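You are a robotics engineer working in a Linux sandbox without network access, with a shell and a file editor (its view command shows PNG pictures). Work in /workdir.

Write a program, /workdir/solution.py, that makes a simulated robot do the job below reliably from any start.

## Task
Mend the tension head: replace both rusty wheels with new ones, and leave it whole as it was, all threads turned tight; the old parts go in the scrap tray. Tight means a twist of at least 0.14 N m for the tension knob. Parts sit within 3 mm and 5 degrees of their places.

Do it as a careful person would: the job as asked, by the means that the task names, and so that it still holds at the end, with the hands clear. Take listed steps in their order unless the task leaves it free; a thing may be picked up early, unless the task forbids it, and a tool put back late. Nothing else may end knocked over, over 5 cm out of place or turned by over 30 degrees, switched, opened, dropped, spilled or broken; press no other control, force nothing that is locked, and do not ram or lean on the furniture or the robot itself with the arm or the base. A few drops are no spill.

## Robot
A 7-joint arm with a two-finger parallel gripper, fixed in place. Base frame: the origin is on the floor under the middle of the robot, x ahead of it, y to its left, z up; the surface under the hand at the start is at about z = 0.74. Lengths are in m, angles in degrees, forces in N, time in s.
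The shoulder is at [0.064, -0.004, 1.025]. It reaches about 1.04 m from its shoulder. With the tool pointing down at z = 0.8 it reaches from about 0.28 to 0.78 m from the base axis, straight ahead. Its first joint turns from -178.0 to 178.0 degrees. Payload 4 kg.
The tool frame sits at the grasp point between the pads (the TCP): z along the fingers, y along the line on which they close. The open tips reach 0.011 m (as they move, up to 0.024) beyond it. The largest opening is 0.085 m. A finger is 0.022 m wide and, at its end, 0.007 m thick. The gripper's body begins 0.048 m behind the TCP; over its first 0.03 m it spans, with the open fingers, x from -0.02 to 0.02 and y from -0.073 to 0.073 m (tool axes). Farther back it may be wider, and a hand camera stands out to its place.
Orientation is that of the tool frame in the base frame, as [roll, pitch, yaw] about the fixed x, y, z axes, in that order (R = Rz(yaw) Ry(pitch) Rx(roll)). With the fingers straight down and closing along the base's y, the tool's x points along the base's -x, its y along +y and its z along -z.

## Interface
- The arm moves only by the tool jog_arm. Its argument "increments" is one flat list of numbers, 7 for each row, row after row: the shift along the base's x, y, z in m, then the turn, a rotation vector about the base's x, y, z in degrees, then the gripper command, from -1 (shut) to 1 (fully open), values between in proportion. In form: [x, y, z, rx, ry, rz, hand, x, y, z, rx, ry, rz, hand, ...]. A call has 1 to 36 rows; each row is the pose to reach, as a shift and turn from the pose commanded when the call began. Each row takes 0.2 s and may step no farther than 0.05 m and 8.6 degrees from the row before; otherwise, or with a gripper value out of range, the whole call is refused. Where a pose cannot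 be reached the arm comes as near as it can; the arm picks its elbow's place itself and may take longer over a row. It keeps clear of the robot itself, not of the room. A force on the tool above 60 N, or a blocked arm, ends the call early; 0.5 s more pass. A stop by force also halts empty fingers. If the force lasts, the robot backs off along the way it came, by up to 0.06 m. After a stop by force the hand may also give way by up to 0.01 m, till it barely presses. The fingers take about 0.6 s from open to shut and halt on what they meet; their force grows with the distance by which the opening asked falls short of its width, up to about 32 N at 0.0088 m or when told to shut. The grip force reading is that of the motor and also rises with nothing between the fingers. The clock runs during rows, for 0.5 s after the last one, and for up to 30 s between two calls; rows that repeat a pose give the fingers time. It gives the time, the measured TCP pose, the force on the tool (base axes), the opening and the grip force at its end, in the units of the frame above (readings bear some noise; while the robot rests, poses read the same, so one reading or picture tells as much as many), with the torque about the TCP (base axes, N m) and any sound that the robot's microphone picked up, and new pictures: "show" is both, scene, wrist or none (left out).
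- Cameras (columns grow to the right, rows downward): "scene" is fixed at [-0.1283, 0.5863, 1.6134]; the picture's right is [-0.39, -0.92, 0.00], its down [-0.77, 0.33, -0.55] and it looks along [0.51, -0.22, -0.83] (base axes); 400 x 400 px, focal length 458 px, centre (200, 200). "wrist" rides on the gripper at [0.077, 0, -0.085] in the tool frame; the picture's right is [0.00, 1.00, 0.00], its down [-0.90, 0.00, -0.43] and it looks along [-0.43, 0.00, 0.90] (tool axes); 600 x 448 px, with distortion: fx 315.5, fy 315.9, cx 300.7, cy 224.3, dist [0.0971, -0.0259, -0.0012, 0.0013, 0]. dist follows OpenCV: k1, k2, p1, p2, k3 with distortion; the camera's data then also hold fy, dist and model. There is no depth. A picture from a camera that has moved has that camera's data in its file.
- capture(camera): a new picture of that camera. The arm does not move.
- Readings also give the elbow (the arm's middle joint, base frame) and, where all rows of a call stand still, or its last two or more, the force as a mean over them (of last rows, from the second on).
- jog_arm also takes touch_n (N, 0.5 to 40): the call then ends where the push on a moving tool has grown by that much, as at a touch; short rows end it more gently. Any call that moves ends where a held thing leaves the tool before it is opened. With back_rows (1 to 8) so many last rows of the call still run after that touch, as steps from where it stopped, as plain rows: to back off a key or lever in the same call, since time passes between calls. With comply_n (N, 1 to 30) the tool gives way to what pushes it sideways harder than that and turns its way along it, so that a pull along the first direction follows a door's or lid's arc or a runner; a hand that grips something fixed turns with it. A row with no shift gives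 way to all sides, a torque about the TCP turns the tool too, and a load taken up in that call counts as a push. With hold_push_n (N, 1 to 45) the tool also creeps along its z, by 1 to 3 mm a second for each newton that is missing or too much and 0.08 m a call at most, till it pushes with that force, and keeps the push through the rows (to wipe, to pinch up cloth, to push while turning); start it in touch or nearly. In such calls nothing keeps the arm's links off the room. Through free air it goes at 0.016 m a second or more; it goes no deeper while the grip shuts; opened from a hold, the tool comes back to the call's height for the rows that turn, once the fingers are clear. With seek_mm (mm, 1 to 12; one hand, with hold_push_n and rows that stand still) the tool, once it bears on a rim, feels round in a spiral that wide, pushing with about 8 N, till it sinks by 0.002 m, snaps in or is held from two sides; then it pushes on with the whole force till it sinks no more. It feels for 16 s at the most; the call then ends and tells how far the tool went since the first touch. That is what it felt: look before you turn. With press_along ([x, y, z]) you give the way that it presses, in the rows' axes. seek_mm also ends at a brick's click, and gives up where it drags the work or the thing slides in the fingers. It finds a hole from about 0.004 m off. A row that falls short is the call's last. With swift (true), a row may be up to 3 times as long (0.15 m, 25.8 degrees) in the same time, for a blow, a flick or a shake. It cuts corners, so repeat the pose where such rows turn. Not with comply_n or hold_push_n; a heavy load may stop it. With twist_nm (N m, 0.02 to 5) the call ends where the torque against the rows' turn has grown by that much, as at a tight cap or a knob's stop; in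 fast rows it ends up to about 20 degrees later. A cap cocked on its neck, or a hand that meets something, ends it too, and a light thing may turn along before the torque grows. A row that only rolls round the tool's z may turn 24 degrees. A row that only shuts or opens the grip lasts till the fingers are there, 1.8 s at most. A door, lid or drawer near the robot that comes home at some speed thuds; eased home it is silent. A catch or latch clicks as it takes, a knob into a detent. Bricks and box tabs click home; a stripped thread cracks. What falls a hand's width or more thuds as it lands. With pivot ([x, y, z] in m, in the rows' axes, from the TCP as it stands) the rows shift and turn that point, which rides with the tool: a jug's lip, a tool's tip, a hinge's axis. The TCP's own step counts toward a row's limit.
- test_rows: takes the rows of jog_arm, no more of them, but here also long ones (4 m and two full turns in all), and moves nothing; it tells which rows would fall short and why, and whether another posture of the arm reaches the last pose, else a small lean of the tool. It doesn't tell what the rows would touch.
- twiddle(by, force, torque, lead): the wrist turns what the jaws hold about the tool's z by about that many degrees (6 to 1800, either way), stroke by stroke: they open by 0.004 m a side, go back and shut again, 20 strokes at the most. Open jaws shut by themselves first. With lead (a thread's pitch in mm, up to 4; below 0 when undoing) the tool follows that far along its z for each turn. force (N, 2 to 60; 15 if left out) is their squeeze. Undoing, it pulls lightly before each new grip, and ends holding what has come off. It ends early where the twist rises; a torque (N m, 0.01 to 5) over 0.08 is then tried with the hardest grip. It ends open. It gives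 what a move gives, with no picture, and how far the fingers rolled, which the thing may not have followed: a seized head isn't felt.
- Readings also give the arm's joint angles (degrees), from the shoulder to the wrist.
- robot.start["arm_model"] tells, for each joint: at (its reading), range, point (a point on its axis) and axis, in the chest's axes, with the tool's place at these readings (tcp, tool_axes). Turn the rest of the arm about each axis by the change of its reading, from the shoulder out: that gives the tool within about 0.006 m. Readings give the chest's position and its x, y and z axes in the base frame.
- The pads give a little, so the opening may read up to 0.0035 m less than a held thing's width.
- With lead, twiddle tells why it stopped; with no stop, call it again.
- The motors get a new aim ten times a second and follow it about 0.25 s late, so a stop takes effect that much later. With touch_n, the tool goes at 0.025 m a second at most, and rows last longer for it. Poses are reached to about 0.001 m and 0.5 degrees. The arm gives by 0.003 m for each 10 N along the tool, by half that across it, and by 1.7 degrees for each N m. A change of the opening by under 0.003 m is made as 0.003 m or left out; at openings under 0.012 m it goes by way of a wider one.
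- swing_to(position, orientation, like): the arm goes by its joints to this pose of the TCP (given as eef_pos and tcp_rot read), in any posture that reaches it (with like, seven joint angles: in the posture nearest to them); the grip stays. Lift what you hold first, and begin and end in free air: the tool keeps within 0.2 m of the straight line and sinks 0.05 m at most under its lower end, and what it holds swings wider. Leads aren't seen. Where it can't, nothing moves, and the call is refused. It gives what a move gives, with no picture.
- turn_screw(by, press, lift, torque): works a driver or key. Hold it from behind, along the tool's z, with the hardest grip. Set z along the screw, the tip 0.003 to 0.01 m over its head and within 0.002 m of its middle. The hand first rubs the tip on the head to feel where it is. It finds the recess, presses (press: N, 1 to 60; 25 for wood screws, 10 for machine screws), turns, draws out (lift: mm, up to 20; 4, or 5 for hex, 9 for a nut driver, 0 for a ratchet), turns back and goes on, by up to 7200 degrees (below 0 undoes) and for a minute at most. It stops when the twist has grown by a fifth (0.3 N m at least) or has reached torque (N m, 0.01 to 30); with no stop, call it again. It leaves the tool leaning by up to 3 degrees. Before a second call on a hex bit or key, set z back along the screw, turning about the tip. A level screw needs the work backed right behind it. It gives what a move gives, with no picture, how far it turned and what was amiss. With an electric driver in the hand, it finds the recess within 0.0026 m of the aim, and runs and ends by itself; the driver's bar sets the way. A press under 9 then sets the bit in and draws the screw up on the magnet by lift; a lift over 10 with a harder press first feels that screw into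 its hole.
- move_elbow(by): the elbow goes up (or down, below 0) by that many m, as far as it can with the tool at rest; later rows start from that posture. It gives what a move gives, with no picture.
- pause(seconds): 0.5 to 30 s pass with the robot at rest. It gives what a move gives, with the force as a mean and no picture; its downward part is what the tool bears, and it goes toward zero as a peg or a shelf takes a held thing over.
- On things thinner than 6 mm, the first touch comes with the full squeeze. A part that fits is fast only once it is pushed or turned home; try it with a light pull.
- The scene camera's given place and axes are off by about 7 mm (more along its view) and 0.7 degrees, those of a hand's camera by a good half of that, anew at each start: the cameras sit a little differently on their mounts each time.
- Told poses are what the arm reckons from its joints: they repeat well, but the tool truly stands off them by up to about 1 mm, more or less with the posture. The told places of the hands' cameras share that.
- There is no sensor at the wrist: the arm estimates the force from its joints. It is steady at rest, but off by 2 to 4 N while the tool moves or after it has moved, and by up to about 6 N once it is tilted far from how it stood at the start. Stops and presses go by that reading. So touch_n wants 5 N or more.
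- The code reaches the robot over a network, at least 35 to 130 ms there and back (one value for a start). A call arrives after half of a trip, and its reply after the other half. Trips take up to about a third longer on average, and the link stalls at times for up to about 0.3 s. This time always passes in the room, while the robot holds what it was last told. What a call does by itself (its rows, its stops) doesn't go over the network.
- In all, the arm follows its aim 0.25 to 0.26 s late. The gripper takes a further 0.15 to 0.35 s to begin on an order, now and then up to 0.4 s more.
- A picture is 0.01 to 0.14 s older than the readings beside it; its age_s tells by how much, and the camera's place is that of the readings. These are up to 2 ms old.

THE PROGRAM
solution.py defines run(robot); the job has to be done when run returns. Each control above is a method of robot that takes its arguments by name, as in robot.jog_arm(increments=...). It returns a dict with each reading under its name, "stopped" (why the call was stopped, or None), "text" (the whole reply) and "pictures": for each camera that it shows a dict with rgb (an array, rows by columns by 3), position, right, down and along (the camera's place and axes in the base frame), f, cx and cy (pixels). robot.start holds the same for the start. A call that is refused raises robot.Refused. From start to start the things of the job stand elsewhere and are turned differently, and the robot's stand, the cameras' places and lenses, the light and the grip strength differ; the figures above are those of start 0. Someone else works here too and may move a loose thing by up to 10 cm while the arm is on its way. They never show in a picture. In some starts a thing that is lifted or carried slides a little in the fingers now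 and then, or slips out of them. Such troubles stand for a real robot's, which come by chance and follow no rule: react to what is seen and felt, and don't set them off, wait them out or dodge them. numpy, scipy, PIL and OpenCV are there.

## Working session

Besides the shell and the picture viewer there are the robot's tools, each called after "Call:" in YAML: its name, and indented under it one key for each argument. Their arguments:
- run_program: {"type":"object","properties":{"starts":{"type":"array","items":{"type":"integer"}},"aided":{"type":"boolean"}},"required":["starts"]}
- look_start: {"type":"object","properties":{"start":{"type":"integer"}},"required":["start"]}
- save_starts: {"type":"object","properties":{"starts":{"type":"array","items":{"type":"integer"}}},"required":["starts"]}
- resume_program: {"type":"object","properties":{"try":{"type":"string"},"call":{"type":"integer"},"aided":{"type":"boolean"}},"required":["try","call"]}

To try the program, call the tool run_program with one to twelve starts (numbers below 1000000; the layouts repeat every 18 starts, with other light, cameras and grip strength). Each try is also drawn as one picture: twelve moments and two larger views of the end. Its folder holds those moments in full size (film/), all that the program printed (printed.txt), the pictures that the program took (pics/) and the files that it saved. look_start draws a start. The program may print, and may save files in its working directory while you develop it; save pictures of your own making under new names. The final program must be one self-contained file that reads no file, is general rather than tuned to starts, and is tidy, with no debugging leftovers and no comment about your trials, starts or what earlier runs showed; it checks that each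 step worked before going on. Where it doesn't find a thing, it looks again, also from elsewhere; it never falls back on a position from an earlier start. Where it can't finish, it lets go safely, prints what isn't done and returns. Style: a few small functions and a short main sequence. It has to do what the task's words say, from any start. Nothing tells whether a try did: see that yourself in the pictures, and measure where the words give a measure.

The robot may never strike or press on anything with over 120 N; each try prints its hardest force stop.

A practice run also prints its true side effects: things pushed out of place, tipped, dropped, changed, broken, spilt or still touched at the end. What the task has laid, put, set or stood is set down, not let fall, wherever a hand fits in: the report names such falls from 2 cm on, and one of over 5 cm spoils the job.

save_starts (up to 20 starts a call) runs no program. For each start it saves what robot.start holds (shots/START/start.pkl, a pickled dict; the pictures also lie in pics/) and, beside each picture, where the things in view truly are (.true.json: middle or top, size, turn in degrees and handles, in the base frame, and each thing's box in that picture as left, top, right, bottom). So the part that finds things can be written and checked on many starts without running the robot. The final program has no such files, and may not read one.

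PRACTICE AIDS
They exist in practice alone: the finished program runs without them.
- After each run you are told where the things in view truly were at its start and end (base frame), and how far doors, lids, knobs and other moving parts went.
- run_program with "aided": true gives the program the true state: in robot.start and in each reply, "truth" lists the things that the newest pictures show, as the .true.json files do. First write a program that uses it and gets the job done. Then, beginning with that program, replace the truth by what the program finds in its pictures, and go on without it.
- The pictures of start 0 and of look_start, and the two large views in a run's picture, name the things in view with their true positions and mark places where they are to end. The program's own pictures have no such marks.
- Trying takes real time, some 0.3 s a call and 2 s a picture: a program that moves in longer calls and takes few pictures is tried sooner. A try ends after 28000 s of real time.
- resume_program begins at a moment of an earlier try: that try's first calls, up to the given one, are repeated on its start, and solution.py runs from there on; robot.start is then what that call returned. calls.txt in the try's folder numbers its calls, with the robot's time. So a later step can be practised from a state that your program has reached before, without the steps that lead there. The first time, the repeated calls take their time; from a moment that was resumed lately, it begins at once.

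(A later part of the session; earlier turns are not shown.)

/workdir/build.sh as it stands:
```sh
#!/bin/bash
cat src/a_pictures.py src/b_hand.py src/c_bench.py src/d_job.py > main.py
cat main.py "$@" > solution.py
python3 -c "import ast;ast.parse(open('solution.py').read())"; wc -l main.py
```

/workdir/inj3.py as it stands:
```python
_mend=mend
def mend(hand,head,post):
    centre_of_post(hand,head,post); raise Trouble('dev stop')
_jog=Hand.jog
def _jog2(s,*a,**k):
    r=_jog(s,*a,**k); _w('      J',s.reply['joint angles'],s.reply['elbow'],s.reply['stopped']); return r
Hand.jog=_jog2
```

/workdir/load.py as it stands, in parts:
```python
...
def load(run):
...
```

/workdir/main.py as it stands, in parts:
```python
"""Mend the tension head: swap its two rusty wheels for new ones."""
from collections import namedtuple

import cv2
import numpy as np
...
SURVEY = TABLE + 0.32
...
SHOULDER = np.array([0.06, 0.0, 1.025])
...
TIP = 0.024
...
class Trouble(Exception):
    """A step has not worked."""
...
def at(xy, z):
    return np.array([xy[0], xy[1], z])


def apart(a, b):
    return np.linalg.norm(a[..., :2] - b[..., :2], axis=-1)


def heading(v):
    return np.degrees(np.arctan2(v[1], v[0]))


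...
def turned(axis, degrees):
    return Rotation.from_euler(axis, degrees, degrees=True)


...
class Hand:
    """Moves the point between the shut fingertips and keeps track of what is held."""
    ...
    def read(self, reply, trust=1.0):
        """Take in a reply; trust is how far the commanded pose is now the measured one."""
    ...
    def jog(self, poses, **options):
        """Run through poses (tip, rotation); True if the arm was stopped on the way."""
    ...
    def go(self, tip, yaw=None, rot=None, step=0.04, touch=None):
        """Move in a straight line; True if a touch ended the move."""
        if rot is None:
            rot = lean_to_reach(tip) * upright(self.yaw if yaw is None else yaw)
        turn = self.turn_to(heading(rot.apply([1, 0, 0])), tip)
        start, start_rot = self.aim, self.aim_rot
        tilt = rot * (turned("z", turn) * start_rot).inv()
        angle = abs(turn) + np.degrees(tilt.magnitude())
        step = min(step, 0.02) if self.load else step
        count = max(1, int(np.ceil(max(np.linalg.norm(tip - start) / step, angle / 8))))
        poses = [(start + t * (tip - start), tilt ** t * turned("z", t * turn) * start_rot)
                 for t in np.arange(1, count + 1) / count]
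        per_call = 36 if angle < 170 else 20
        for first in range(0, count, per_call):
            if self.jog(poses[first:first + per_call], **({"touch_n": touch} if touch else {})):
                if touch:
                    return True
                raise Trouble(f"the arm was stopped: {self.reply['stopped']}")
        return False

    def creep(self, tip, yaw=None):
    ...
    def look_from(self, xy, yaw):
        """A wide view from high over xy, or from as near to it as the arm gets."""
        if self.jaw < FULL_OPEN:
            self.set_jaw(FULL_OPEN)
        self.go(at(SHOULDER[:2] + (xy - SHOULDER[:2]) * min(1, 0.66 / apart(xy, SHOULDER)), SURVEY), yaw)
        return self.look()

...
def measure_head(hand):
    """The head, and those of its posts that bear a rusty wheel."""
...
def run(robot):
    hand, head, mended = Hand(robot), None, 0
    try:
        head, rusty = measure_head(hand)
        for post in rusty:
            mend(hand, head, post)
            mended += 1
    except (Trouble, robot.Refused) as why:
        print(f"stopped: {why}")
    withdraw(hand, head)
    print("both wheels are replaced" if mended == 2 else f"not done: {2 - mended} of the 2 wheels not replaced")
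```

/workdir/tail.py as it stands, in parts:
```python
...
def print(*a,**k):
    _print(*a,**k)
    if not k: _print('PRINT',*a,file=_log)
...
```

View /workdir/m.png

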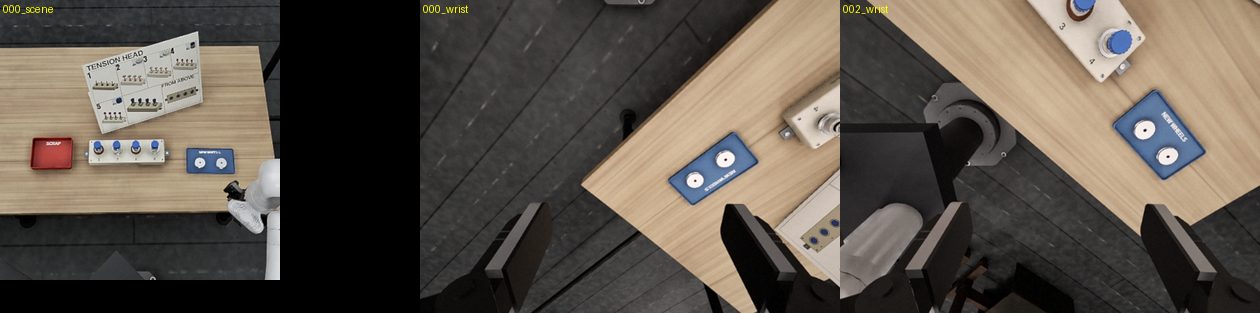

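```bash
cd /workdir; python3 - <<'E'
import pickle,glob,numpy as np
R=[]
for f in glob.glob('shots/*/start.pkl'):
    s=pickle.load(open(f,'rb')); R.append((int(f.split('/')[1]),s['joint angles'],s['eef_pos'],s['tcp_rot'],s['elbow']))
R.sort(key=lambda r:r[0]); print(len(R))
J=np.array([r[1] for r in R]); print(J.min(0),J.max(0))
P=np.array([r[2] for r in R]); print(P.min(0),P.max(0),np.hypot(P[:,0],P[:,1]).min(),np.hypot(P[:,0],P[:,1]).max())
for r in R:
    if abs(r[1][2])>25 or r[1][1]<0 or abs(r[1][6])>160 or r[0]<4: print(*r)
print(set(tuple(np.round(np.abs(r[3]))) for r in R))
E
grep -h "out of reach" runs/01[789]_start*/trace.txt runs/021*/trace.txt | sed 's/.*out of reach/oor/' | sed 's/row [0-9]*//g; s/short by.*//' | sort | uniq -c | cut -c1-200
```

```text
78
[-141.2  -51.7  -98.    66.8  -40.    73.3 -123.9] [127.4  47.5  82.8  95.3  50.  101.2 153.1]
[-0.0353 -0.0758  1.0263] [0.5117 0.4606 1.1337] 0.37588841429339104 0.5439595757039304
0 [45.1, 14.9, -5.2, 83.2, 1.3, 81.9, 129.7] [0.3333, 0.3164, 1.0778] [180.0, 0.0, -180.0] [0.14, 0.073, 1.4312]
1 [35.4, 19.5, -5.7, 71.5, 1.9, 89.1, 139.3] [0.4103, 0.2874, 1.1074] [-180.0, 0.0, -179.9] [0.177, 0.0771, 1.422]
2 [96.3, 9.1, -0.9, 87.0, 0.1, 84.0, 82.9] [0.0119, 0.3757, 1.0977] [180.0, -0.1, -179.9] [0.0581, 0.067, 1.4401]
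3 [26.1, 26.2, -14.8, 69.7, 6.5, 84.8, 140.0] [0.464, 0.283, 1.066] [179.9, 0.0, 180.0] [0.228, 0.0759, 1.403]
5 [-39.5, 24.7, -63.8, 91.0, 22.6, 78.4, 153.1] [0.4587, 0.0291, 1.0394] [-179.9, 0.1, -180.0] [0.186, -0.115, 1.4089]
6 [-2.2, 20.9, -43.4, 80.8, 14.4, 84.0, 139.3] [0.4384, 0.1957, 1.078] [-179.8, 0.0, -179.8] [0.2058, -0.013, 1.4191]
7 [-31.5, 24.4, -66.3, 86.0, 22.4, 84.2, 144.7] [0.4509, 0.0898, 1.0715] [-180.0, 0.0, -180.0] [0.1989, -0.096, 1.41]
8 [-34.0, 29.4, -62.9, 81.1, 26.1, 85.0, 152.0] [0.4964, 0.0326, 1.0602] [-180.0, 0.0, 180.0] [0.2218, -0.1197, 1.3941]
12 [-47.7, 47.5, -98.0, 91.3, 47.3, 94.8, 131.1] [0.4608, 0.0041, 1.0364] [179.9, 0.2, 179.8] [0.257, -0.2352, 1.3141]
14 [114.9, -19.3, 76.1, 91.6, 18.7, 93.1, 141.4] [0.3664, 0.0845, 1.1332] [180.0, 0.0, -179.9] [0.125, -0.116, 1.4241]
15 [-33.0, 24.4, -64.9, 88.3, 22.3, 81.6, 146.7] [0.4533, 0.0764, 1.057] [180.0, 0.0, 180.0] [0.1961, -0.0988, 1.4101]
102 [-46.2, 33.0, -86.2, 79.4, 33.2, 96.8, 145.2] [0.4596, 0.0135, 1.1125] [-180.0, 0.1, -180.0] [0.207, -0.1689, 1.3811]
103 [-16.7, 16.9, -45.9, 78.0, 12.1, 90.0, 152.0] [0.4459, 0.1128, 1.1209] [-180.0, 0.1, 180.0] [0.1712, -0.041, 1.4289]
107 [-39.6, 27.9, -77.9, 85.2, 27.2, 88.6, 142.5] [0.4466, 0.0666, 1.0857] [-180.0, 0.0, 180.0] [0.2011, -0.1299, 1.4]
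108 [13.9, 27.4, -25.5, 72.6, 11.6, 82.4, 141.6] [0.4878, 0.2385, 1.0499] [180.0, 0.1, 180.0] [0.2473, 0.04, 1.4001]
109 [-5.0, 22.8, -42.1, 78.0, 15.1, 84.9, 143.9] [0.467, 0.169, 1.0781] [180.0, 0.0, -179.9] [0.218, -0.0209, 1.4139]
113 [-38.2, 34.8, -67.4, 81.4, 31.8, 84.7, 151.8] [0.5117, 0.001, 1.0381] [-180.0, -0.1, -179.9] [0.2391, -0.1531, 1.3738]
115 [124.3, -44.3, 79.3, 90.2, 43.8, 97.3, 137.8] [0.4596, -0.0204, 1.0651] [-180.0, 0.1, -180.0] [0.2319, -0.2328, 1.33]
116 [-35.0, 24.9, -64.2, 90.6, 22.8, 78.8, 148.4] [0.4556, 0.0617, 1.0408] [180.0, 0.0, -179.9] [0.1961, -0.106, 1.409]
118 [-141.2, -40.1, -84.6, 91.0, -40.0, 92.7, -123.9] [0.4481, -0.0758, 1.0434] [180.0, 0.0, -179.9] [0.2678, 0.182, 1.3422]
121 [107.7, -20.4, 75.2, 92.4, 19.8, 92.9, 147.6] [0.3739, 0.0422, 1.1294] [-180.0, 0.0, 180.0] [0.1131, -0.131, 1.421]
125 [0.0, 16.7, -39.9, 81.4, 10.7, 85.6, 140.5] [0.4146, 0.1983, 1.0969] [180.0, 0.0, -179.9] [0.177, -0.0069, 1.4289]
136 [0.3, 24.4, -43.7, 80.5, 16.6, 81.7, 136.2] [0.45, 0.2147, 1.0571] [179.9, 0.0, 180.0] [0.2301, -0.006, 1.4099]
139 [-9.8, 23.4, -47.3, 88.0, 17.5, 76.2, 140.7] [0.4522, 0.1641, 1.0304] [-180.0, 0.1, 180.0] [0.2191, -0.0349, 1.4129]
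144 [127.1, -51.7, 75.4, 95.3, 50.0, 98.1, 129.6] [0.4588, -0.0123, 1.0295] [-179.9, -0.1, 180.0] [0.2652, -0.254, 1.2909]
147 [14.6, 26.9, -25.1, 66.8, 11.1, 88.6, 142.5] [0.4882, 0.2385, 1.0855] [180.0, 0.0, 180.0] [0.2429, 0.042, 1.4012]
148 [-18.7, 12.8, -52.5, 90.5, 10.2, 81.7, 145.4] [0.3936, 0.1461, 1.0828] [180.0, 0.0, -180.0] [0.1412, -0.0358, 1.436]
151 [127.4, -36.8, 82.8, 81.3, 37.3, 101.2, 142.1] [0.4584, 0.0041, 1.121] [-180.0, 0.1, 180.0] [0.2189, -0.19, 1.3652]
154 [-26.3, 21.2, -56.6, 77.8, 17.6, 90.0, 151.6] [0.4624, 0.0826, 1.1121] [179.9, 0.1, -180.0] [0.1881, -0.073, 1.419]
156 [-26.6, 17.0, -59.0, 91.7, 14.8, 79.7, 146.1] [0.4151, 0.1182, 1.0646] [179.9, 0.1, 180.0] [0.1621, -0.06, 1.4289]
157 [-31.2, 24.7, -65.0, 88.6, 22.6, 81.2, 144.6] [0.451, 0.0889, 1.0542] [-180.0, 0.0, 180.0] [0.201, -0.096, 1.4099]
159 [-0.1, 15.7, -31.9, 86.0, 8.3, 80.8, 147.8] [0.4296, 0.1642, 1.0715] [180.0, 0.0, 180.0] [0.1711, -0.0071, 1.4311]
{(np.float64(180.0), np.float64(0.0), np.float64(180.0))}
```

Call:
save_starts:
  starts: [2019,3000,3001,3002,3003,3004,3005,3006,3007,3008,3009,3010,3011,3012,3013,3014,3015,3016,3017,3027]

```text
shots/2019: start.pkl, pics/000_scene.true.json, pics/000_wrist.true.json
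shots/3000: start.pkl, pics/000_scene.true.json, pics/000_wrist.true.json
shots/3001: start.pkl, pics/000_scene.true.json, pics/000_wrist.true.json
shots/3002: start.pkl, pics/000_scene.true.json, pics/000_wrist.true.json
shots/3003: start.pkl, pics/000_scene.true.json, pics/000_wrist.true.json
shots/3004: start.pkl, pics/000_scene.true.json, pics/000_wrist.true.json
shots/3005: start.pkl, pics/000_scene.true.json, pics/000_wrist.true.json
shots/3006: start.pkl, pics/000_scene.true.json, pics/000_wrist.true.json
shots/3007: start.pkl, pics/000_scene.true.json, pics/000_wrist.true.json
shots/3008: start.pkl, pics/000_scene.true.json, pics/000_wrist.true.json
shots/3009: start.pkl, pics/000_scene.true.json, pics/000_wrist.true.json
shots/3010: start.pkl, pics/000_scene.true.json, pics/000_wrist.true.json
shots/3011: start.pkl, pics/000_scene.true.json, pics/000_wrist.true.json
shots/3012: start.pkl, pics/000_scene.true.json, pics/000_wrist.true.json
shots/3013: start.pkl, pics/000_scene.true.json, pics/000_wrist.true.json
shots/3014: start.pkl, pics/000_scene.true.json, pics/000_wrist.true.json
shots/3015: start.pkl, pics/000_scene.true.json, pics/000_wrist.true.json
shots/3016: start.pkl, pics/000_scene.true.json, pics/000_wrist.true.json
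shots/3017: start.pkl, pics/000_scene.true.json, pics/000_wrist.true.json
shots/3027: start.pkl, pics/000_scene.true.json, pics/000_wrist.true.json
```

```bash
cd /workdir; python3 - <<'E'
import glob,pickle
def sub(old, new):
    ps=[p for p in glob.glob('src/*.py') if old in open(p).read()]; assert len(ps)==1,(old,ps)
    s=open(ps[0]).read(); assert s.count(old)==1; open(ps[0],'w').write(s.replace(old,new))
sub('''            if self.jog(poses[first:first + per_call], **({"touch_n": touch} if touch else {})):
                if touch:
                    return True
                raise Trouble(f"the arm was stopped: {self.reply['stopped']}")
        return False
''','''            batch = poses[first:first + per_call]
            if self.jog(batch, **({"touch_n": touch} if touch else {})):
                if touch:
                    return True
                raise Trouble(f"the arm was stopped: {self.reply['stopped']}")
            if apart(self.tip, batch[-1][0]) > 0.02:
                raise (Trouble if self.load else Missed)("the arm does not get there")
        return False

    def untwist(self):
        """Swing an arm with a twisted shoulder into its plain posture, high over the bench."""
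        for height in (0.08, 0.16, 0.0):
            _, lean, twist, *_ = self.reply["joint angles"]
            if lean > -10 and abs(twist) < 45:
                return
            self.go(at(self.aim, SURVEY + height), rot=self.aim_rot)
            azimuth = float(heading(self.tip - SHOULDER))
            try:
                self.read(self.robot.swing_to(position=self.reply["eef_pos"], orientation=[180, 0, azimuth],
                                              like=[azimuth, 15, 0, 80, 0, 85, 0]))
            except self.robot.Refused as why:
                print(why)
''')
sub('''        self.go(at(SHOULDER[:2] + (xy - SHOULDER[:2]) * min(1, 0.66 / apart(xy, SHOULDER)), SURVEY), yaw)
''','''        with suppress(Missed):
            self.go(at(SHOULDER[:2] + (xy - SHOULDER[:2]) * min(1, 0.66 / apart(xy, SHOULDER)), SURVEY), yaw)
''')
sub('from collections import namedtuple\n','from collections import namedtuple\nfrom contextlib import suppress\n')
sub('''        head, rusty = measure_head(hand)
''','''        hand.untwist()
        head, rusty = measure_head(hand)
''')
for f in sorted(glob.glob('shots/[23]0??/start.pkl')):
    s=pickle.load(open(f,'rb')); j=s['joint angles']
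    if j[1]<0 or abs(j[2])>70: print(f.split('/')[1],j,s['eef_pos'])
E
cat >> inj3.py <<'E'
_un=Hand.untwist
def _un2(s):
    print('J0',s.reply['joint angles']); _un(s); print('J1',s.reply['joint angles'],s.reply['eef_pos'],s.reply['t'],s.reply['stopped'])
Hand.untwist=_un2
E
./build.sh tail.py inj3.py
```

```text
2019 [128.7, -38.0, 81.8, 81.8, 38.6, 101.5, 139.8] [0.4597, 0.0098, 1.1175]
3000 [124.6, -41.4, 78.4, 83.1, 41.6, 102.7, 141.1] [0.4593, -0.0232, 1.1089]
3016 [-47.2, 43.1, -95.3, 87.9, 43.1, 95.1, 134.6] [0.4602, 0.0099, 1.0593]
3017 [123.7, -42.9, 78.5, 86.6, 42.8, 100.2, 140.1] [0.4594, -0.0271, 1.0881]
1035 main.py
```

Call:
run_program:
  starts: [2019,118,144,121,12]
  aided: true

```text
start 2019: the program ran to its end; ended at 36 s after 21 calls; force stops 0; side effects: none; picture: runs/025_start2019/film.png
truly, at the start (base frame, m): tension wheel middle [0.602, 0.216, 0.749], turned -137.0 degrees; pressure disc middle [0.366, 0.511, 0.803], turned -45.0 degrees; tension wheel middle [0.414, 0.462, 0.793], turned -45.0 degrees; pressure disc middle [0.414, 0.462, 0.803], turned -45.0 degrees; tension wheel middle [0.656, 0.158, 0.749], turned -137.0 degrees; pressure disc middle [0.462, 0.414, 0.803], turned -45.0 degrees; tension wheel middle [0.511, 0.366, 0.793], turned -45.0 degrees; pressure disc middle [0.511, 0.366, 0.803], turned -45.0 degrees; spring barrel middle [0.511, 0.366, 0.818], turned -45.0 degrees; tension knob middle [0.366, 0.511, 0.838], turned -45.0 degrees; tension knob middle [0.414, 0.462, 0.838], turned -45.0 degrees; tension knob middle [0.462, 0.414, 0.838], turned -45.0 degrees; tension knob middle [0.511, 0.366, 0.838], turned -45.0 degrees; rusty wheel middle [0.366, 0.511, 0.793], turned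 -45.0 degrees; rusty wheel middle [0.462, 0.414, 0.793], turned -45.0 degrees; tension scrap top [0.24, 0.636, 0.744], turned -45.0 degrees
truly, at the end (base frame, m): tension wheel middle [0.602, 0.216, 0.749], turned -137.0 degrees; pressure disc middle [0.366, 0.511, 0.803], turned -45.0 degrees; spring barrel middle [0.366, 0.511, 0.818], turned -45.0 degrees; tension wheel middle [0.414, 0.462, 0.793], turned -45.0 degrees; pressure disc middle [0.414, 0.462, 0.803], turned -45.0 degrees; spring barrel middle [0.414, 0.462, 0.818], turned -45.0 degrees; tension wheel middle [0.656, 0.158, 0.749], turned -137.0 degrees; pressure disc middle [0.462, 0.414, 0.803], turned -45.0 degrees; spring barrel middle [0.462, 0.414, 0.818], turned -45.0 degrees; tension wheel middle [0.511, 0.366, 0.793], turned -45.0 degrees; pressure disc middle [0.511, 0.366, 0.803], turned -45.0 degrees; spring barrel middle [0.511, 0.366, 0.818], turned -45.0 degrees; tension knob middle [0.366, 0.511, 0.838], turned -45.0 degrees; tension knob middle [0.414, 0.462, 0.838], turned -45.0 degrees; tension knob middle [0.462, 0.414, 0.838], turned -45.0 degrees; tension knob middle [0.511, 0.366, 0.838], turned -45.0 degrees
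J0 [128.7, -38.0, 81.8, 81.8, 38.6, 101.5, 139.8]
J1 [1.7, 12.1, 0.6, 71.1, -0.1, 97.0, 0.4] [0.4595, 0.0102, 1.1639] 8.9 None
stopped: dev stop
not done: 2 of the 2 wheels not replaced

start 118: the program ran to its end; ended at 35 s after 21 calls; force stops 0; side effects: none; picture: runs/025_start118/film.png
truly, at the start (base frame, m): tension wheel middle [0.7, 0.143, 0.749], turned -140.0 degrees; pressure disc middle [0.402, 0.405, 0.803], turned -45.0 degrees; tension wheel middle [0.45, 0.356, 0.793], turned -45.0 degrees; pressure disc middle [0.45, 0.356, 0.803], turned -45.0 degrees; tension wheel middle [0.752, 0.082, 0.749], turned -140.0 degrees; pressure disc middle [0.498, 0.308, 0.803], turned -45.0 degrees; tension wheel middle [0.546, 0.26, 0.793], turned -45.0 degrees; pressure disc middle [0.546, 0.26, 0.803], turned -45.0 degrees; spring barrel middle [0.546, 0.26, 0.818], turned -45.0 degrees; tension knob middle [0.402, 0.405, 0.838], turned -45.0 degrees; tension knob middle [0.45, 0.356, 0.838], turned -45.0 degrees; tension knob middle [0.498, 0.308, 0.838], turned -45.0 degrees; tension knob middle [0.546, 0.26, 0.838], turned -45.0 degrees; rusty wheel middle [0.402, 0.405, 0.793], turned -45.0 degrees; rusty wheel middle [0.498, 0.308, 0.793], turned -45.0 degrees; tension scrap top [0.276, 0.53, 0.744], turned -45.0 degrees
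truly, at the end (base frame, m): tension wheel middle [0.7, 0.143, 0.749], turned -140.0 degrees; pressure disc middle [0.402, 0.405, 0.803], turned -45.0 degrees; spring barrel middle [0.402, 0.405, 0.818], turned -45.0 degrees; tension wheel middle [0.45, 0.356, 0.793], turned -45.0 degrees; pressure disc middle [0.45, 0.356, 0.803], turned -45.0 degrees; spring barrel middle [0.45, 0.356, 0.818], turned -45.0 degrees; tension wheel middle [0.752, 0.082, 0.749], turned -140.0 degrees; pressure disc middle [0.498, 0.308, 0.803], turned -45.0 degrees; spring barrel middle [0.498, 0.308, 0.818], turned -45.0 degrees; tension wheel middle [0.546, 0.26, 0.793], turned -45.0 degrees; pressure disc middle [0.546, 0.26, 0.803], turned -45.0 degrees; spring barrel middle [0.546, 0.26, 0.818], turned -45.0 degrees; tension knob middle [0.402, 0.405, 0.838], turned -45.0 degrees; tension knob middle [0.45, 0.356, 0.838], turned -45.0 degrees; tension knob middle [0.498, 0.308, 0.838], turned -45.0 degrees; tension knob middle [0.546, 0.26, 0.838], turned -45.0 degrees
J0 [-141.2, -40.1, -84.6, 91.0, -40.0, 92.7, -123.9]
J1 [-12.2, 11.4, -1.2, 71.9, 0.1, 96.8, -0.2] [0.4473, -0.0756, 1.1647] 8.7 None
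stopped: dev stop
not done: 2 of the 2 wheels not replaced

start 144: the program ran to its end; ended at 37 s after 21 calls; force stops 0; side effects: none; picture: runs/025_start144/film.png
truly, at the start (base frame, m): tension wheel middle [0.588, 0.211, 0.749], turned -148.0 degrees; pressure disc middle [0.331, 0.475, 0.803], turned -45.0 degrees; spring barrel middle [0.331, 0.475, 0.818], turned -45.0 degrees; tension wheel middle [0.379, 0.427, 0.793], turned -45.0 degrees; pressure disc middle [0.379, 0.427, 0.803], turned -45.0 degrees; spring barrel middle [0.379, 0.427, 0.818], turned -45.0 degrees; tension wheel middle [0.631, 0.144, 0.749], turned -148.0 degrees; pressure disc middle [0.427, 0.379, 0.803], turned -45.0 degrees; spring barrel middle [0.427, 0.379, 0.818], turned -45.0 degrees; tension wheel middle [0.475, 0.331, 0.793], turned -45.0 degrees; pressure disc middle [0.475, 0.331, 0.803], turned -45.0 degrees; spring barrel middle [0.475, 0.331, 0.818], turned -45.0 degrees; tension knob middle [0.331, 0.475, 0.838], turned -45.0 degrees; tension knob middle [0.379, 0.427, 0.838], turned -45.0 degrees; tension knob middle [0.427, 0.379, 0.838], turned -45.0 degrees; tension knob middle [0.475, 0.331, 0.838], turned -45.0 degrees
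truly, at the end (base frame, m): tension wheel middle [0.588, 0.211, 0.749], turned -148.0 degrees; pressure disc middle [0.331, 0.475, 0.803], turned -45.0 degrees; spring barrel middle [0.331, 0.475, 0.818], turned -45.0 degrees; tension wheel middle [0.379, 0.427, 0.793], turned -45.0 degrees; pressure disc middle [0.379, 0.427, 0.803], turned -45.0 degrees; spring barrel middle [0.379, 0.427, 0.818], turned -45.0 degrees; tension wheel middle [0.631, 0.144, 0.749], turned -148.0 degrees; pressure disc middle [0.427, 0.379, 0.803], turned -45.0 degrees; spring barrel middle [0.427, 0.379, 0.818], turned -45.0 degrees; tension wheel middle [0.475, 0.331, 0.793], turned -45.0 degrees; pressure disc middle [0.475, 0.331, 0.803], turned -45.0 degrees; spring barrel middle [0.475, 0.331, 0.818], turned -45.0 degrees; tension knob middle [0.331, 0.475, 0.838], turned -45.0 degrees; tension knob middle [0.379, 0.427, 0.838], turned -45.0 degrees; tension knob middle [0.427, 0.379, 0.838], turned -45.0 degrees; tension knob middle [0.475, 0.331, 0.838], turned -45.0 degrees
J0 [127.1, -51.7, 75.4, 95.3, 50.0, 98.1, 129.6]
J1 [0.3, 11.8, 2.9, 71.3, -0.4, 96.9, 1.0] [0.4588, -0.0124, 1.1649] 9.4 None
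stopped: dev stop
not done: 2 of the 2 wheels not replaced

start 121: the program ran to its end; ended at 32 s after 19 calls; force stops 0; side effects: none; picture: runs/025_start121/film.png
truly, at the start (base frame, m): tension wheel middle [0.442, 0.191, 0.749], turned -130.0 degrees; pressure disc middle [0.331, 0.475, 0.803], turned -45.0 degrees; tension wheel middle [0.379, 0.427, 0.793], turned -45.0 degrees; pressure disc middle [0.379, 0.427, 0.803], turned -45.0 degrees; tension wheel middle [0.503, 0.139, 0.749], turned -130.0 degrees; pressure disc middle [0.427, 0.379, 0.803], turned -45.0 degrees; spring barrel middle [0.427, 0.379, 0.818], turned -45.0 degrees; tension wheel middle [0.475, 0.331, 0.793], turned -45.0 degrees; pressure disc middle [0.475, 0.331, 0.803], turned -45.0 degrees; spring barrel middle [0.475, 0.331, 0.818], turned -45.0 degrees; tension knob middle [0.331, 0.475, 0.838], turned -45.0 degrees; tension knob middle [0.379, 0.427, 0.838], turned -45.0 degrees; tension knob middle [0.427, 0.379, 0.838], turned -45.0 degrees; tension knob middle [0.475, 0.331, 0.838], turned -45.0 degrees; rusty wheel middle [0.331, 0.475, 0.793], turned -45.0 degrees; rusty wheel middle [0.427, 0.379, 0.793], turned -45.0 degrees
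truly, at the end (base frame, m): pressure disc middle [0.331, 0.475, 0.803], turned -45.0 degrees; spring barrel middle [0.331, 0.475, 0.818], turned -45.0 degrees; tension wheel middle [0.379, 0.427, 0.793], turned -45.0 degrees; pressure disc middle [0.379, 0.427, 0.803], turned -45.0 degrees; spring barrel middle [0.379, 0.427, 0.818], turned -45.0 degrees; tension wheel middle [0.503, 0.139, 0.749], turned -130.0 degrees; pressure disc middle [0.427, 0.379, 0.803], turned -45.0 degrees; spring barrel middle [0.427, 0.379, 0.818], turned -45.0 degrees; tension wheel middle [0.475, 0.331, 0.793], turned -45.0 degrees; pressure disc middle [0.475, 0.331, 0.803], turned -45.0 degrees; spring barrel middle [0.475, 0.331, 0.818], turned -45.0 degrees; tension knob middle [0.331, 0.475, 0.838], turned -45.0 degrees; tension knob middle [0.379, 0.427, 0.838], turned -45.0 degrees; tension knob middle [0.427, 0.379, 0.838], turned -45.0 degrees; tension knob middle [0.475, 0.331, 0.838], turned -45.0 degrees; rusty wheel middle [0.331, 0.475, 0.793], turned -45.0 degrees
J0 [107.7, -20.4, 75.2, 92.4, 19.8, 92.9, 147.6]
J1 [26.6, 0.0, 19.2, 85.0, 0.2, 95.1, 0.4] [0.374, 0.0417, 1.1641] 9.4 None
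stopped: dev stop
not done: 2 of the 2 wheels not replaced

start 12: the program ran to its end; ended at 32 s after 19 calls; force stops 0; side effects: none; picture: runs/025_start12/film.png
truly, at the start (base frame, m): tension wheel middle [0.65, 0.267, 0.749], turned -137.0 degrees; pressure disc middle [0.331, 0.475, 0.803], turned -45.0 degrees; tension wheel middle [0.379, 0.427, 0.793], turned -45.0 degrees; pressure disc middle [0.379, 0.427, 0.803], turned -45.0 degrees; tension wheel middle [0.705, 0.208, 0.749], turned -137.0 degrees; pressure disc middle [0.427, 0.379, 0.803], turned -45.0 degrees; tension wheel middle [0.475, 0.331, 0.793], turned -45.0 degrees; pressure disc middle [0.475, 0.331, 0.803], turned -45.0 degrees; tension knob middle [0.331, 0.475, 0.838], turned -45.0 degrees; tension knob middle [0.379, 0.427, 0.838], turned -45.0 degrees; tension knob middle [0.427, 0.379, 0.838], turned -45.0 degrees; tension knob middle [0.475, 0.331, 0.838], turned -45.0 degrees; rusty wheel middle [0.331, 0.475, 0.793], turned -45.0 degrees; rusty wheel middle [0.427, 0.379, 0.793], turned -45.0 degrees; tension scrap top [0.205, 0.601, 0.744], turned -45.0 degrees; spares tray middle [0.685, 0.244, 0.744], turned -47.0 degrees
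truly, at the end (base frame, m): tension wheel middle [0.65, 0.267, 0.749], turned -137.0 degrees; pressure disc middle [0.331, 0.475, 0.803], turned -45.0 degrees; spring barrel middle [0.331, 0.475, 0.818], turned -45.0 degrees; tension wheel middle [0.379, 0.427, 0.793], turned -45.0 degrees; pressure disc middle [0.379, 0.427, 0.803], turned -45.0 degrees; spring barrel middle [0.379, 0.427, 0.818], turned -45.0 degrees; tension wheel middle [0.705, 0.208, 0.749], turned -137.0 degrees; pressure disc middle [0.427, 0.379, 0.803], turned -45.0 degrees; spring barrel middle [0.427, 0.379, 0.818], turned -45.0 degrees; tension wheel middle [0.475, 0.331, 0.793], turned -45.0 degrees; pressure disc middle [0.475, 0.331, 0.803], turned -45.0 degrees; spring barrel middle [0.475, 0.331, 0.818], turned -45.0 degrees; tension knob middle [0.331, 0.475, 0.838], turned -45.0 degrees; tension knob middle [0.379, 0.427, 0.838], turned -45.0 degrees; tension knob middle [0.427, 0.379, 0.838], turned -45.0 degrees; tension knob middle [0.475, 0.331, 0.838], turned -45.0 degrees
J0 [-47.7, 47.5, -98.0, 91.3, 47.3, 94.8, 131.1]
J1 [-1.8, 12.1, -2.9, 71.2, 0.5, 96.6, -0.4] [0.4605, 0.0044, 1.1639] 9.4 None
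stopped: dev stop
not done: 2 of the 2 wheels not replaced
```

```bash
cd /workdir; for r in 2019 118 144 121 12; do grep "^      J" runs/025_start$r/trace.txt | tail -1; grep -c "out of reach" runs/025_start$r/trace.txt; done; python3 - <<'E'
import glob
def sub(old, new):
    ps=[p for p in glob.glob('src/*.py') if old in open(p).read()]; assert len(ps)==1,(old,ps)
    s=open(ps[0]).read(); assert s.count(old)==1; open(ps[0],'w').write(s.replace(old,new))
sub('''            try:
                self.read(self.robot.swing_to(position=self.reply["eef_pos"], orientation=[180, 0, azimuth],
''','''            place = at(SHOULDER, self.tip[2] + TIP) + turned("z", azimuth).apply([0.4, 0, 0])
            try:
                self.read(self.robot.swing_to(position=place.tolist(), orientation=[180, 0, azimuth],
''')
E
./build.sh tail.py
```

```text
      J [43.8, 48.7, -35.0, 60.3, 26.1, 77.9, 60.0] [0.2909, 0.212, 1.305] None
0
      J [27.8, 41.4, -40.9, 77.4, 27.2, 71.0, 64.8] [0.307, 0.1221, 1.3431] None
0
      J [39.7, 43.1, -39.8, 73.6, 27.1, 72.5, 55.8] [0.2838, 0.1768, 1.3347] None
0
      J [48.6, 39.1, -21.4, 73.9, 14.2, 69.5, 64.2] [0.239, 0.1938, 1.3529] None
0
      J [40.3, 43.3, -39.1, 72.9, 27.0, 72.9, 55.7] [0.282, 0.18, 1.334] None
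0
1036 main.py
```

Call:
run_program:
  starts: [2013,121]
  aided: true

```text
start 2013: the program ran to its end; ended at 1553 s after 459 calls; force stops 0; side effects: none; picture: runs/026_start2013/film.png
truly, at the start (base frame, m): tension wheel middle [0.537, 0.322, 0.749], turned -123.0 degrees; pressure disc middle [0.295, 0.581, 0.803], turned -45.0 degrees; tension wheel middle [0.344, 0.533, 0.793], turned -45.0 degrees; pressure disc middle [0.344, 0.533, 0.803], turned -45.0 degrees; tension wheel middle [0.604, 0.278, 0.749], turned -123.0 degrees; pressure disc middle [0.392, 0.485, 0.803], turned -45.0 degrees; tension wheel middle [0.44, 0.437, 0.793], turned -45.0 degrees; pressure disc middle [0.44, 0.437, 0.803], turned -45.0 degrees; spring barrel middle [0.44, 0.437, 0.818], turned -45.0 degrees; tension knob middle [0.295, 0.581, 0.838], turned -45.0 degrees; tension knob middle [0.344, 0.533, 0.838], turned -45.0 degrees; tension knob middle [0.392, 0.485, 0.838], turned -45.0 degrees; tension knob middle [0.44, 0.437, 0.838], turned -45.0 degrees; rusty wheel middle [0.295, 0.581, 0.793], turned -45.0 degrees; rusty wheel middle [0.392, 0.485, 0.793], turned -45.0 degrees; tension scrap top [0.17, 0.707, 0.744], turned -45.0 degrees
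truly, at the end (base frame, m): tension wheel middle [0.391, 0.485, 0.793], turned 150.0 degrees; pressure disc middle [0.295, 0.581, 0.803], turned -46.0 degrees; tension wheel middle [0.344, 0.533, 0.793], turned -45.0 degrees; pressure disc middle [0.344, 0.533, 0.803], turned -45.0 degrees; tension wheel middle [0.295, 0.581, 0.793], turned -109.0 degrees; pressure disc middle [0.391, 0.485, 0.803], turned -45.0 degrees; spring barrel middle [0.392, 0.485, 0.818], turned -46.0 degrees; tension wheel middle [0.44, 0.437, 0.793], turned -45.0 degrees; pressure disc middle [0.44, 0.437, 0.803], turned -45.0 degrees; spring barrel middle [0.44, 0.437, 0.818], turned -45.0 degrees; tension knob middle [0.295, 0.581, 0.839], turned -46.0 degrees; tension knob middle [0.344, 0.533, 0.838], turned -45.0 degrees; tension knob middle [0.392, 0.485, 0.839], turned -46.0 degrees; tension knob middle [0.44, 0.437, 0.838], turned -45.0 degrees; rusty wheel middle [0.166, 0.676, 0.749], turned -45.0 degrees; rusty wheel middle [0.126, 0.714, 0.749], turned -44.0 degrees
the fingers did not close on the new wheel; looking again
both wheels are replaced

start 121: the program ran to its end; ended at 1448 s after 421 calls; force stops 0; side effects: none; picture: runs/026_start121/film.png
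truly, at the start (base frame, m): tension wheel middle [0.442, 0.191, 0.749], turned -130.0 degrees; pressure disc middle [0.331, 0.475, 0.803], turned -45.0 degrees; tension wheel middle [0.379, 0.427, 0.793], turned -45.0 degrees; pressure disc middle [0.379, 0.427, 0.803], turned -45.0 degrees; tension wheel middle [0.503, 0.139, 0.749], turned -130.0 degrees; pressure disc middle [0.427, 0.379, 0.803], turned -45.0 degrees; spring barrel middle [0.427, 0.379, 0.818], turned -45.0 degrees; tension wheel middle [0.475, 0.331, 0.793], turned -45.0 degrees; pressure disc middle [0.475, 0.331, 0.803], turned -45.0 degrees; spring barrel middle [0.475, 0.331, 0.818], turned -45.0 degrees; tension knob middle [0.331, 0.475, 0.838], turned -45.0 degrees; tension knob middle [0.379, 0.427, 0.838], turned -45.0 degrees; tension knob middle [0.427, 0.379, 0.838], turned -45.0 degrees; tension knob middle [0.475, 0.331, 0.838], turned -45.0 degrees; rusty wheel middle [0.331, 0.475, 0.793], turned -45.0 degrees; rusty wheel middle [0.427, 0.379, 0.793], turned -45.0 degrees
truly, at the end (base frame, m): tension wheel middle [0.427, 0.379, 0.793], turned -130.0 degrees; pressure disc middle [0.331, 0.475, 0.803], turned -45.0 degrees; tension wheel middle [0.379, 0.427, 0.793], turned -45.0 degrees; pressure disc middle [0.379, 0.427, 0.803], turned -45.0 degrees; tension wheel middle [0.33, 0.475, 0.793], turned -130.0 degrees; pressure disc middle [0.427, 0.379, 0.803], turned -45.0 degrees; spring barrel middle [0.427, 0.379, 0.818], turned -45.0 degrees; tension wheel middle [0.475, 0.331, 0.793], turned -45.0 degrees; pressure disc middle [0.475, 0.331, 0.803], turned -45.0 degrees; spring barrel middle [0.475, 0.331, 0.818], turned -45.0 degrees; tension knob middle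 [0.331, 0.475, 0.838], turned -46.0 degrees; tension knob middle [0.379, 0.427, 0.838], turned -45.0 degrees; tension knob middle [0.427, 0.379, 0.838], turned -46.0 degrees; tension knob middle [0.475, 0.331, 0.838], turned -45.0 degrees; rusty wheel middle [0.185, 0.58, 0.749], turned -46.0 degrees; rusty wheel middle [0.184, 0.634, 0.749], turned -45.0 degrees
both wheels are replaced
```

```bash
cd /workdir; python3 - <<'E'
import glob,json,numpy as np
for f in sorted(glob.glob('runs/022_start2013/pics/*wrist.json'))[-6:]:
    d=json.load(open(f)); r=d['right']; print(f[-14:-11],d['position'],'yaw',round(np.degrees(np.arctan2(r[1],r[0]))+90))
E
grep -h "twiddle{'by': 90" runs/026_start*/trace.txt | sed 's/.*j=[^ ]* //' | cut -c1-260; grep -l -i -E "crack|strip" runs/01[789]_start*/trace.txt runs/02*/trace.txt; ./build.sh; cmp main.py solution.py && echo clean; awk 'length>120' solution.py
```

```text
409 [0.3375, 0.5425, 0.9696] yaw 135
416 [0.2207, 0.4322, 0.9688] yaw 135
419 [0.1985, 0.3786, 0.9099] yaw 180
424 [0.4228, 0.524, 1.1684] yaw 45
428 [0.2985, 0.3801, 0.9699] yaw 195
442 [0.3363, 0.5416, 0.9693] yaw 135
fingers rolled: 1.0 strokes: 2 stopped: the twist at the wrist rose to the torque asked for
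fingers rolled: 1.0 strokes: 2 stopped: the twist at the wrist rose to the torque asked for
fingers rolled: 2.0 strokes: 2 stopped: the twist at the wrist rose to the torque asked for
fingers rolled: 1.0 strokes: 2 stopped: the twist at the wrist rose to the torque asked for
1036 main.py
clean
```

```bash
cd /workdir && ./build.sh && wc -l solution.py && cmp solution.py main.py && python3 -c "import ast;ast.parse(open('solution.py').read())" && ls runs | tail -5
```

```text
1036 main.py
1036 solution.py
025_start121
025_start144
025_start2019
026_start121
026_start2013
```

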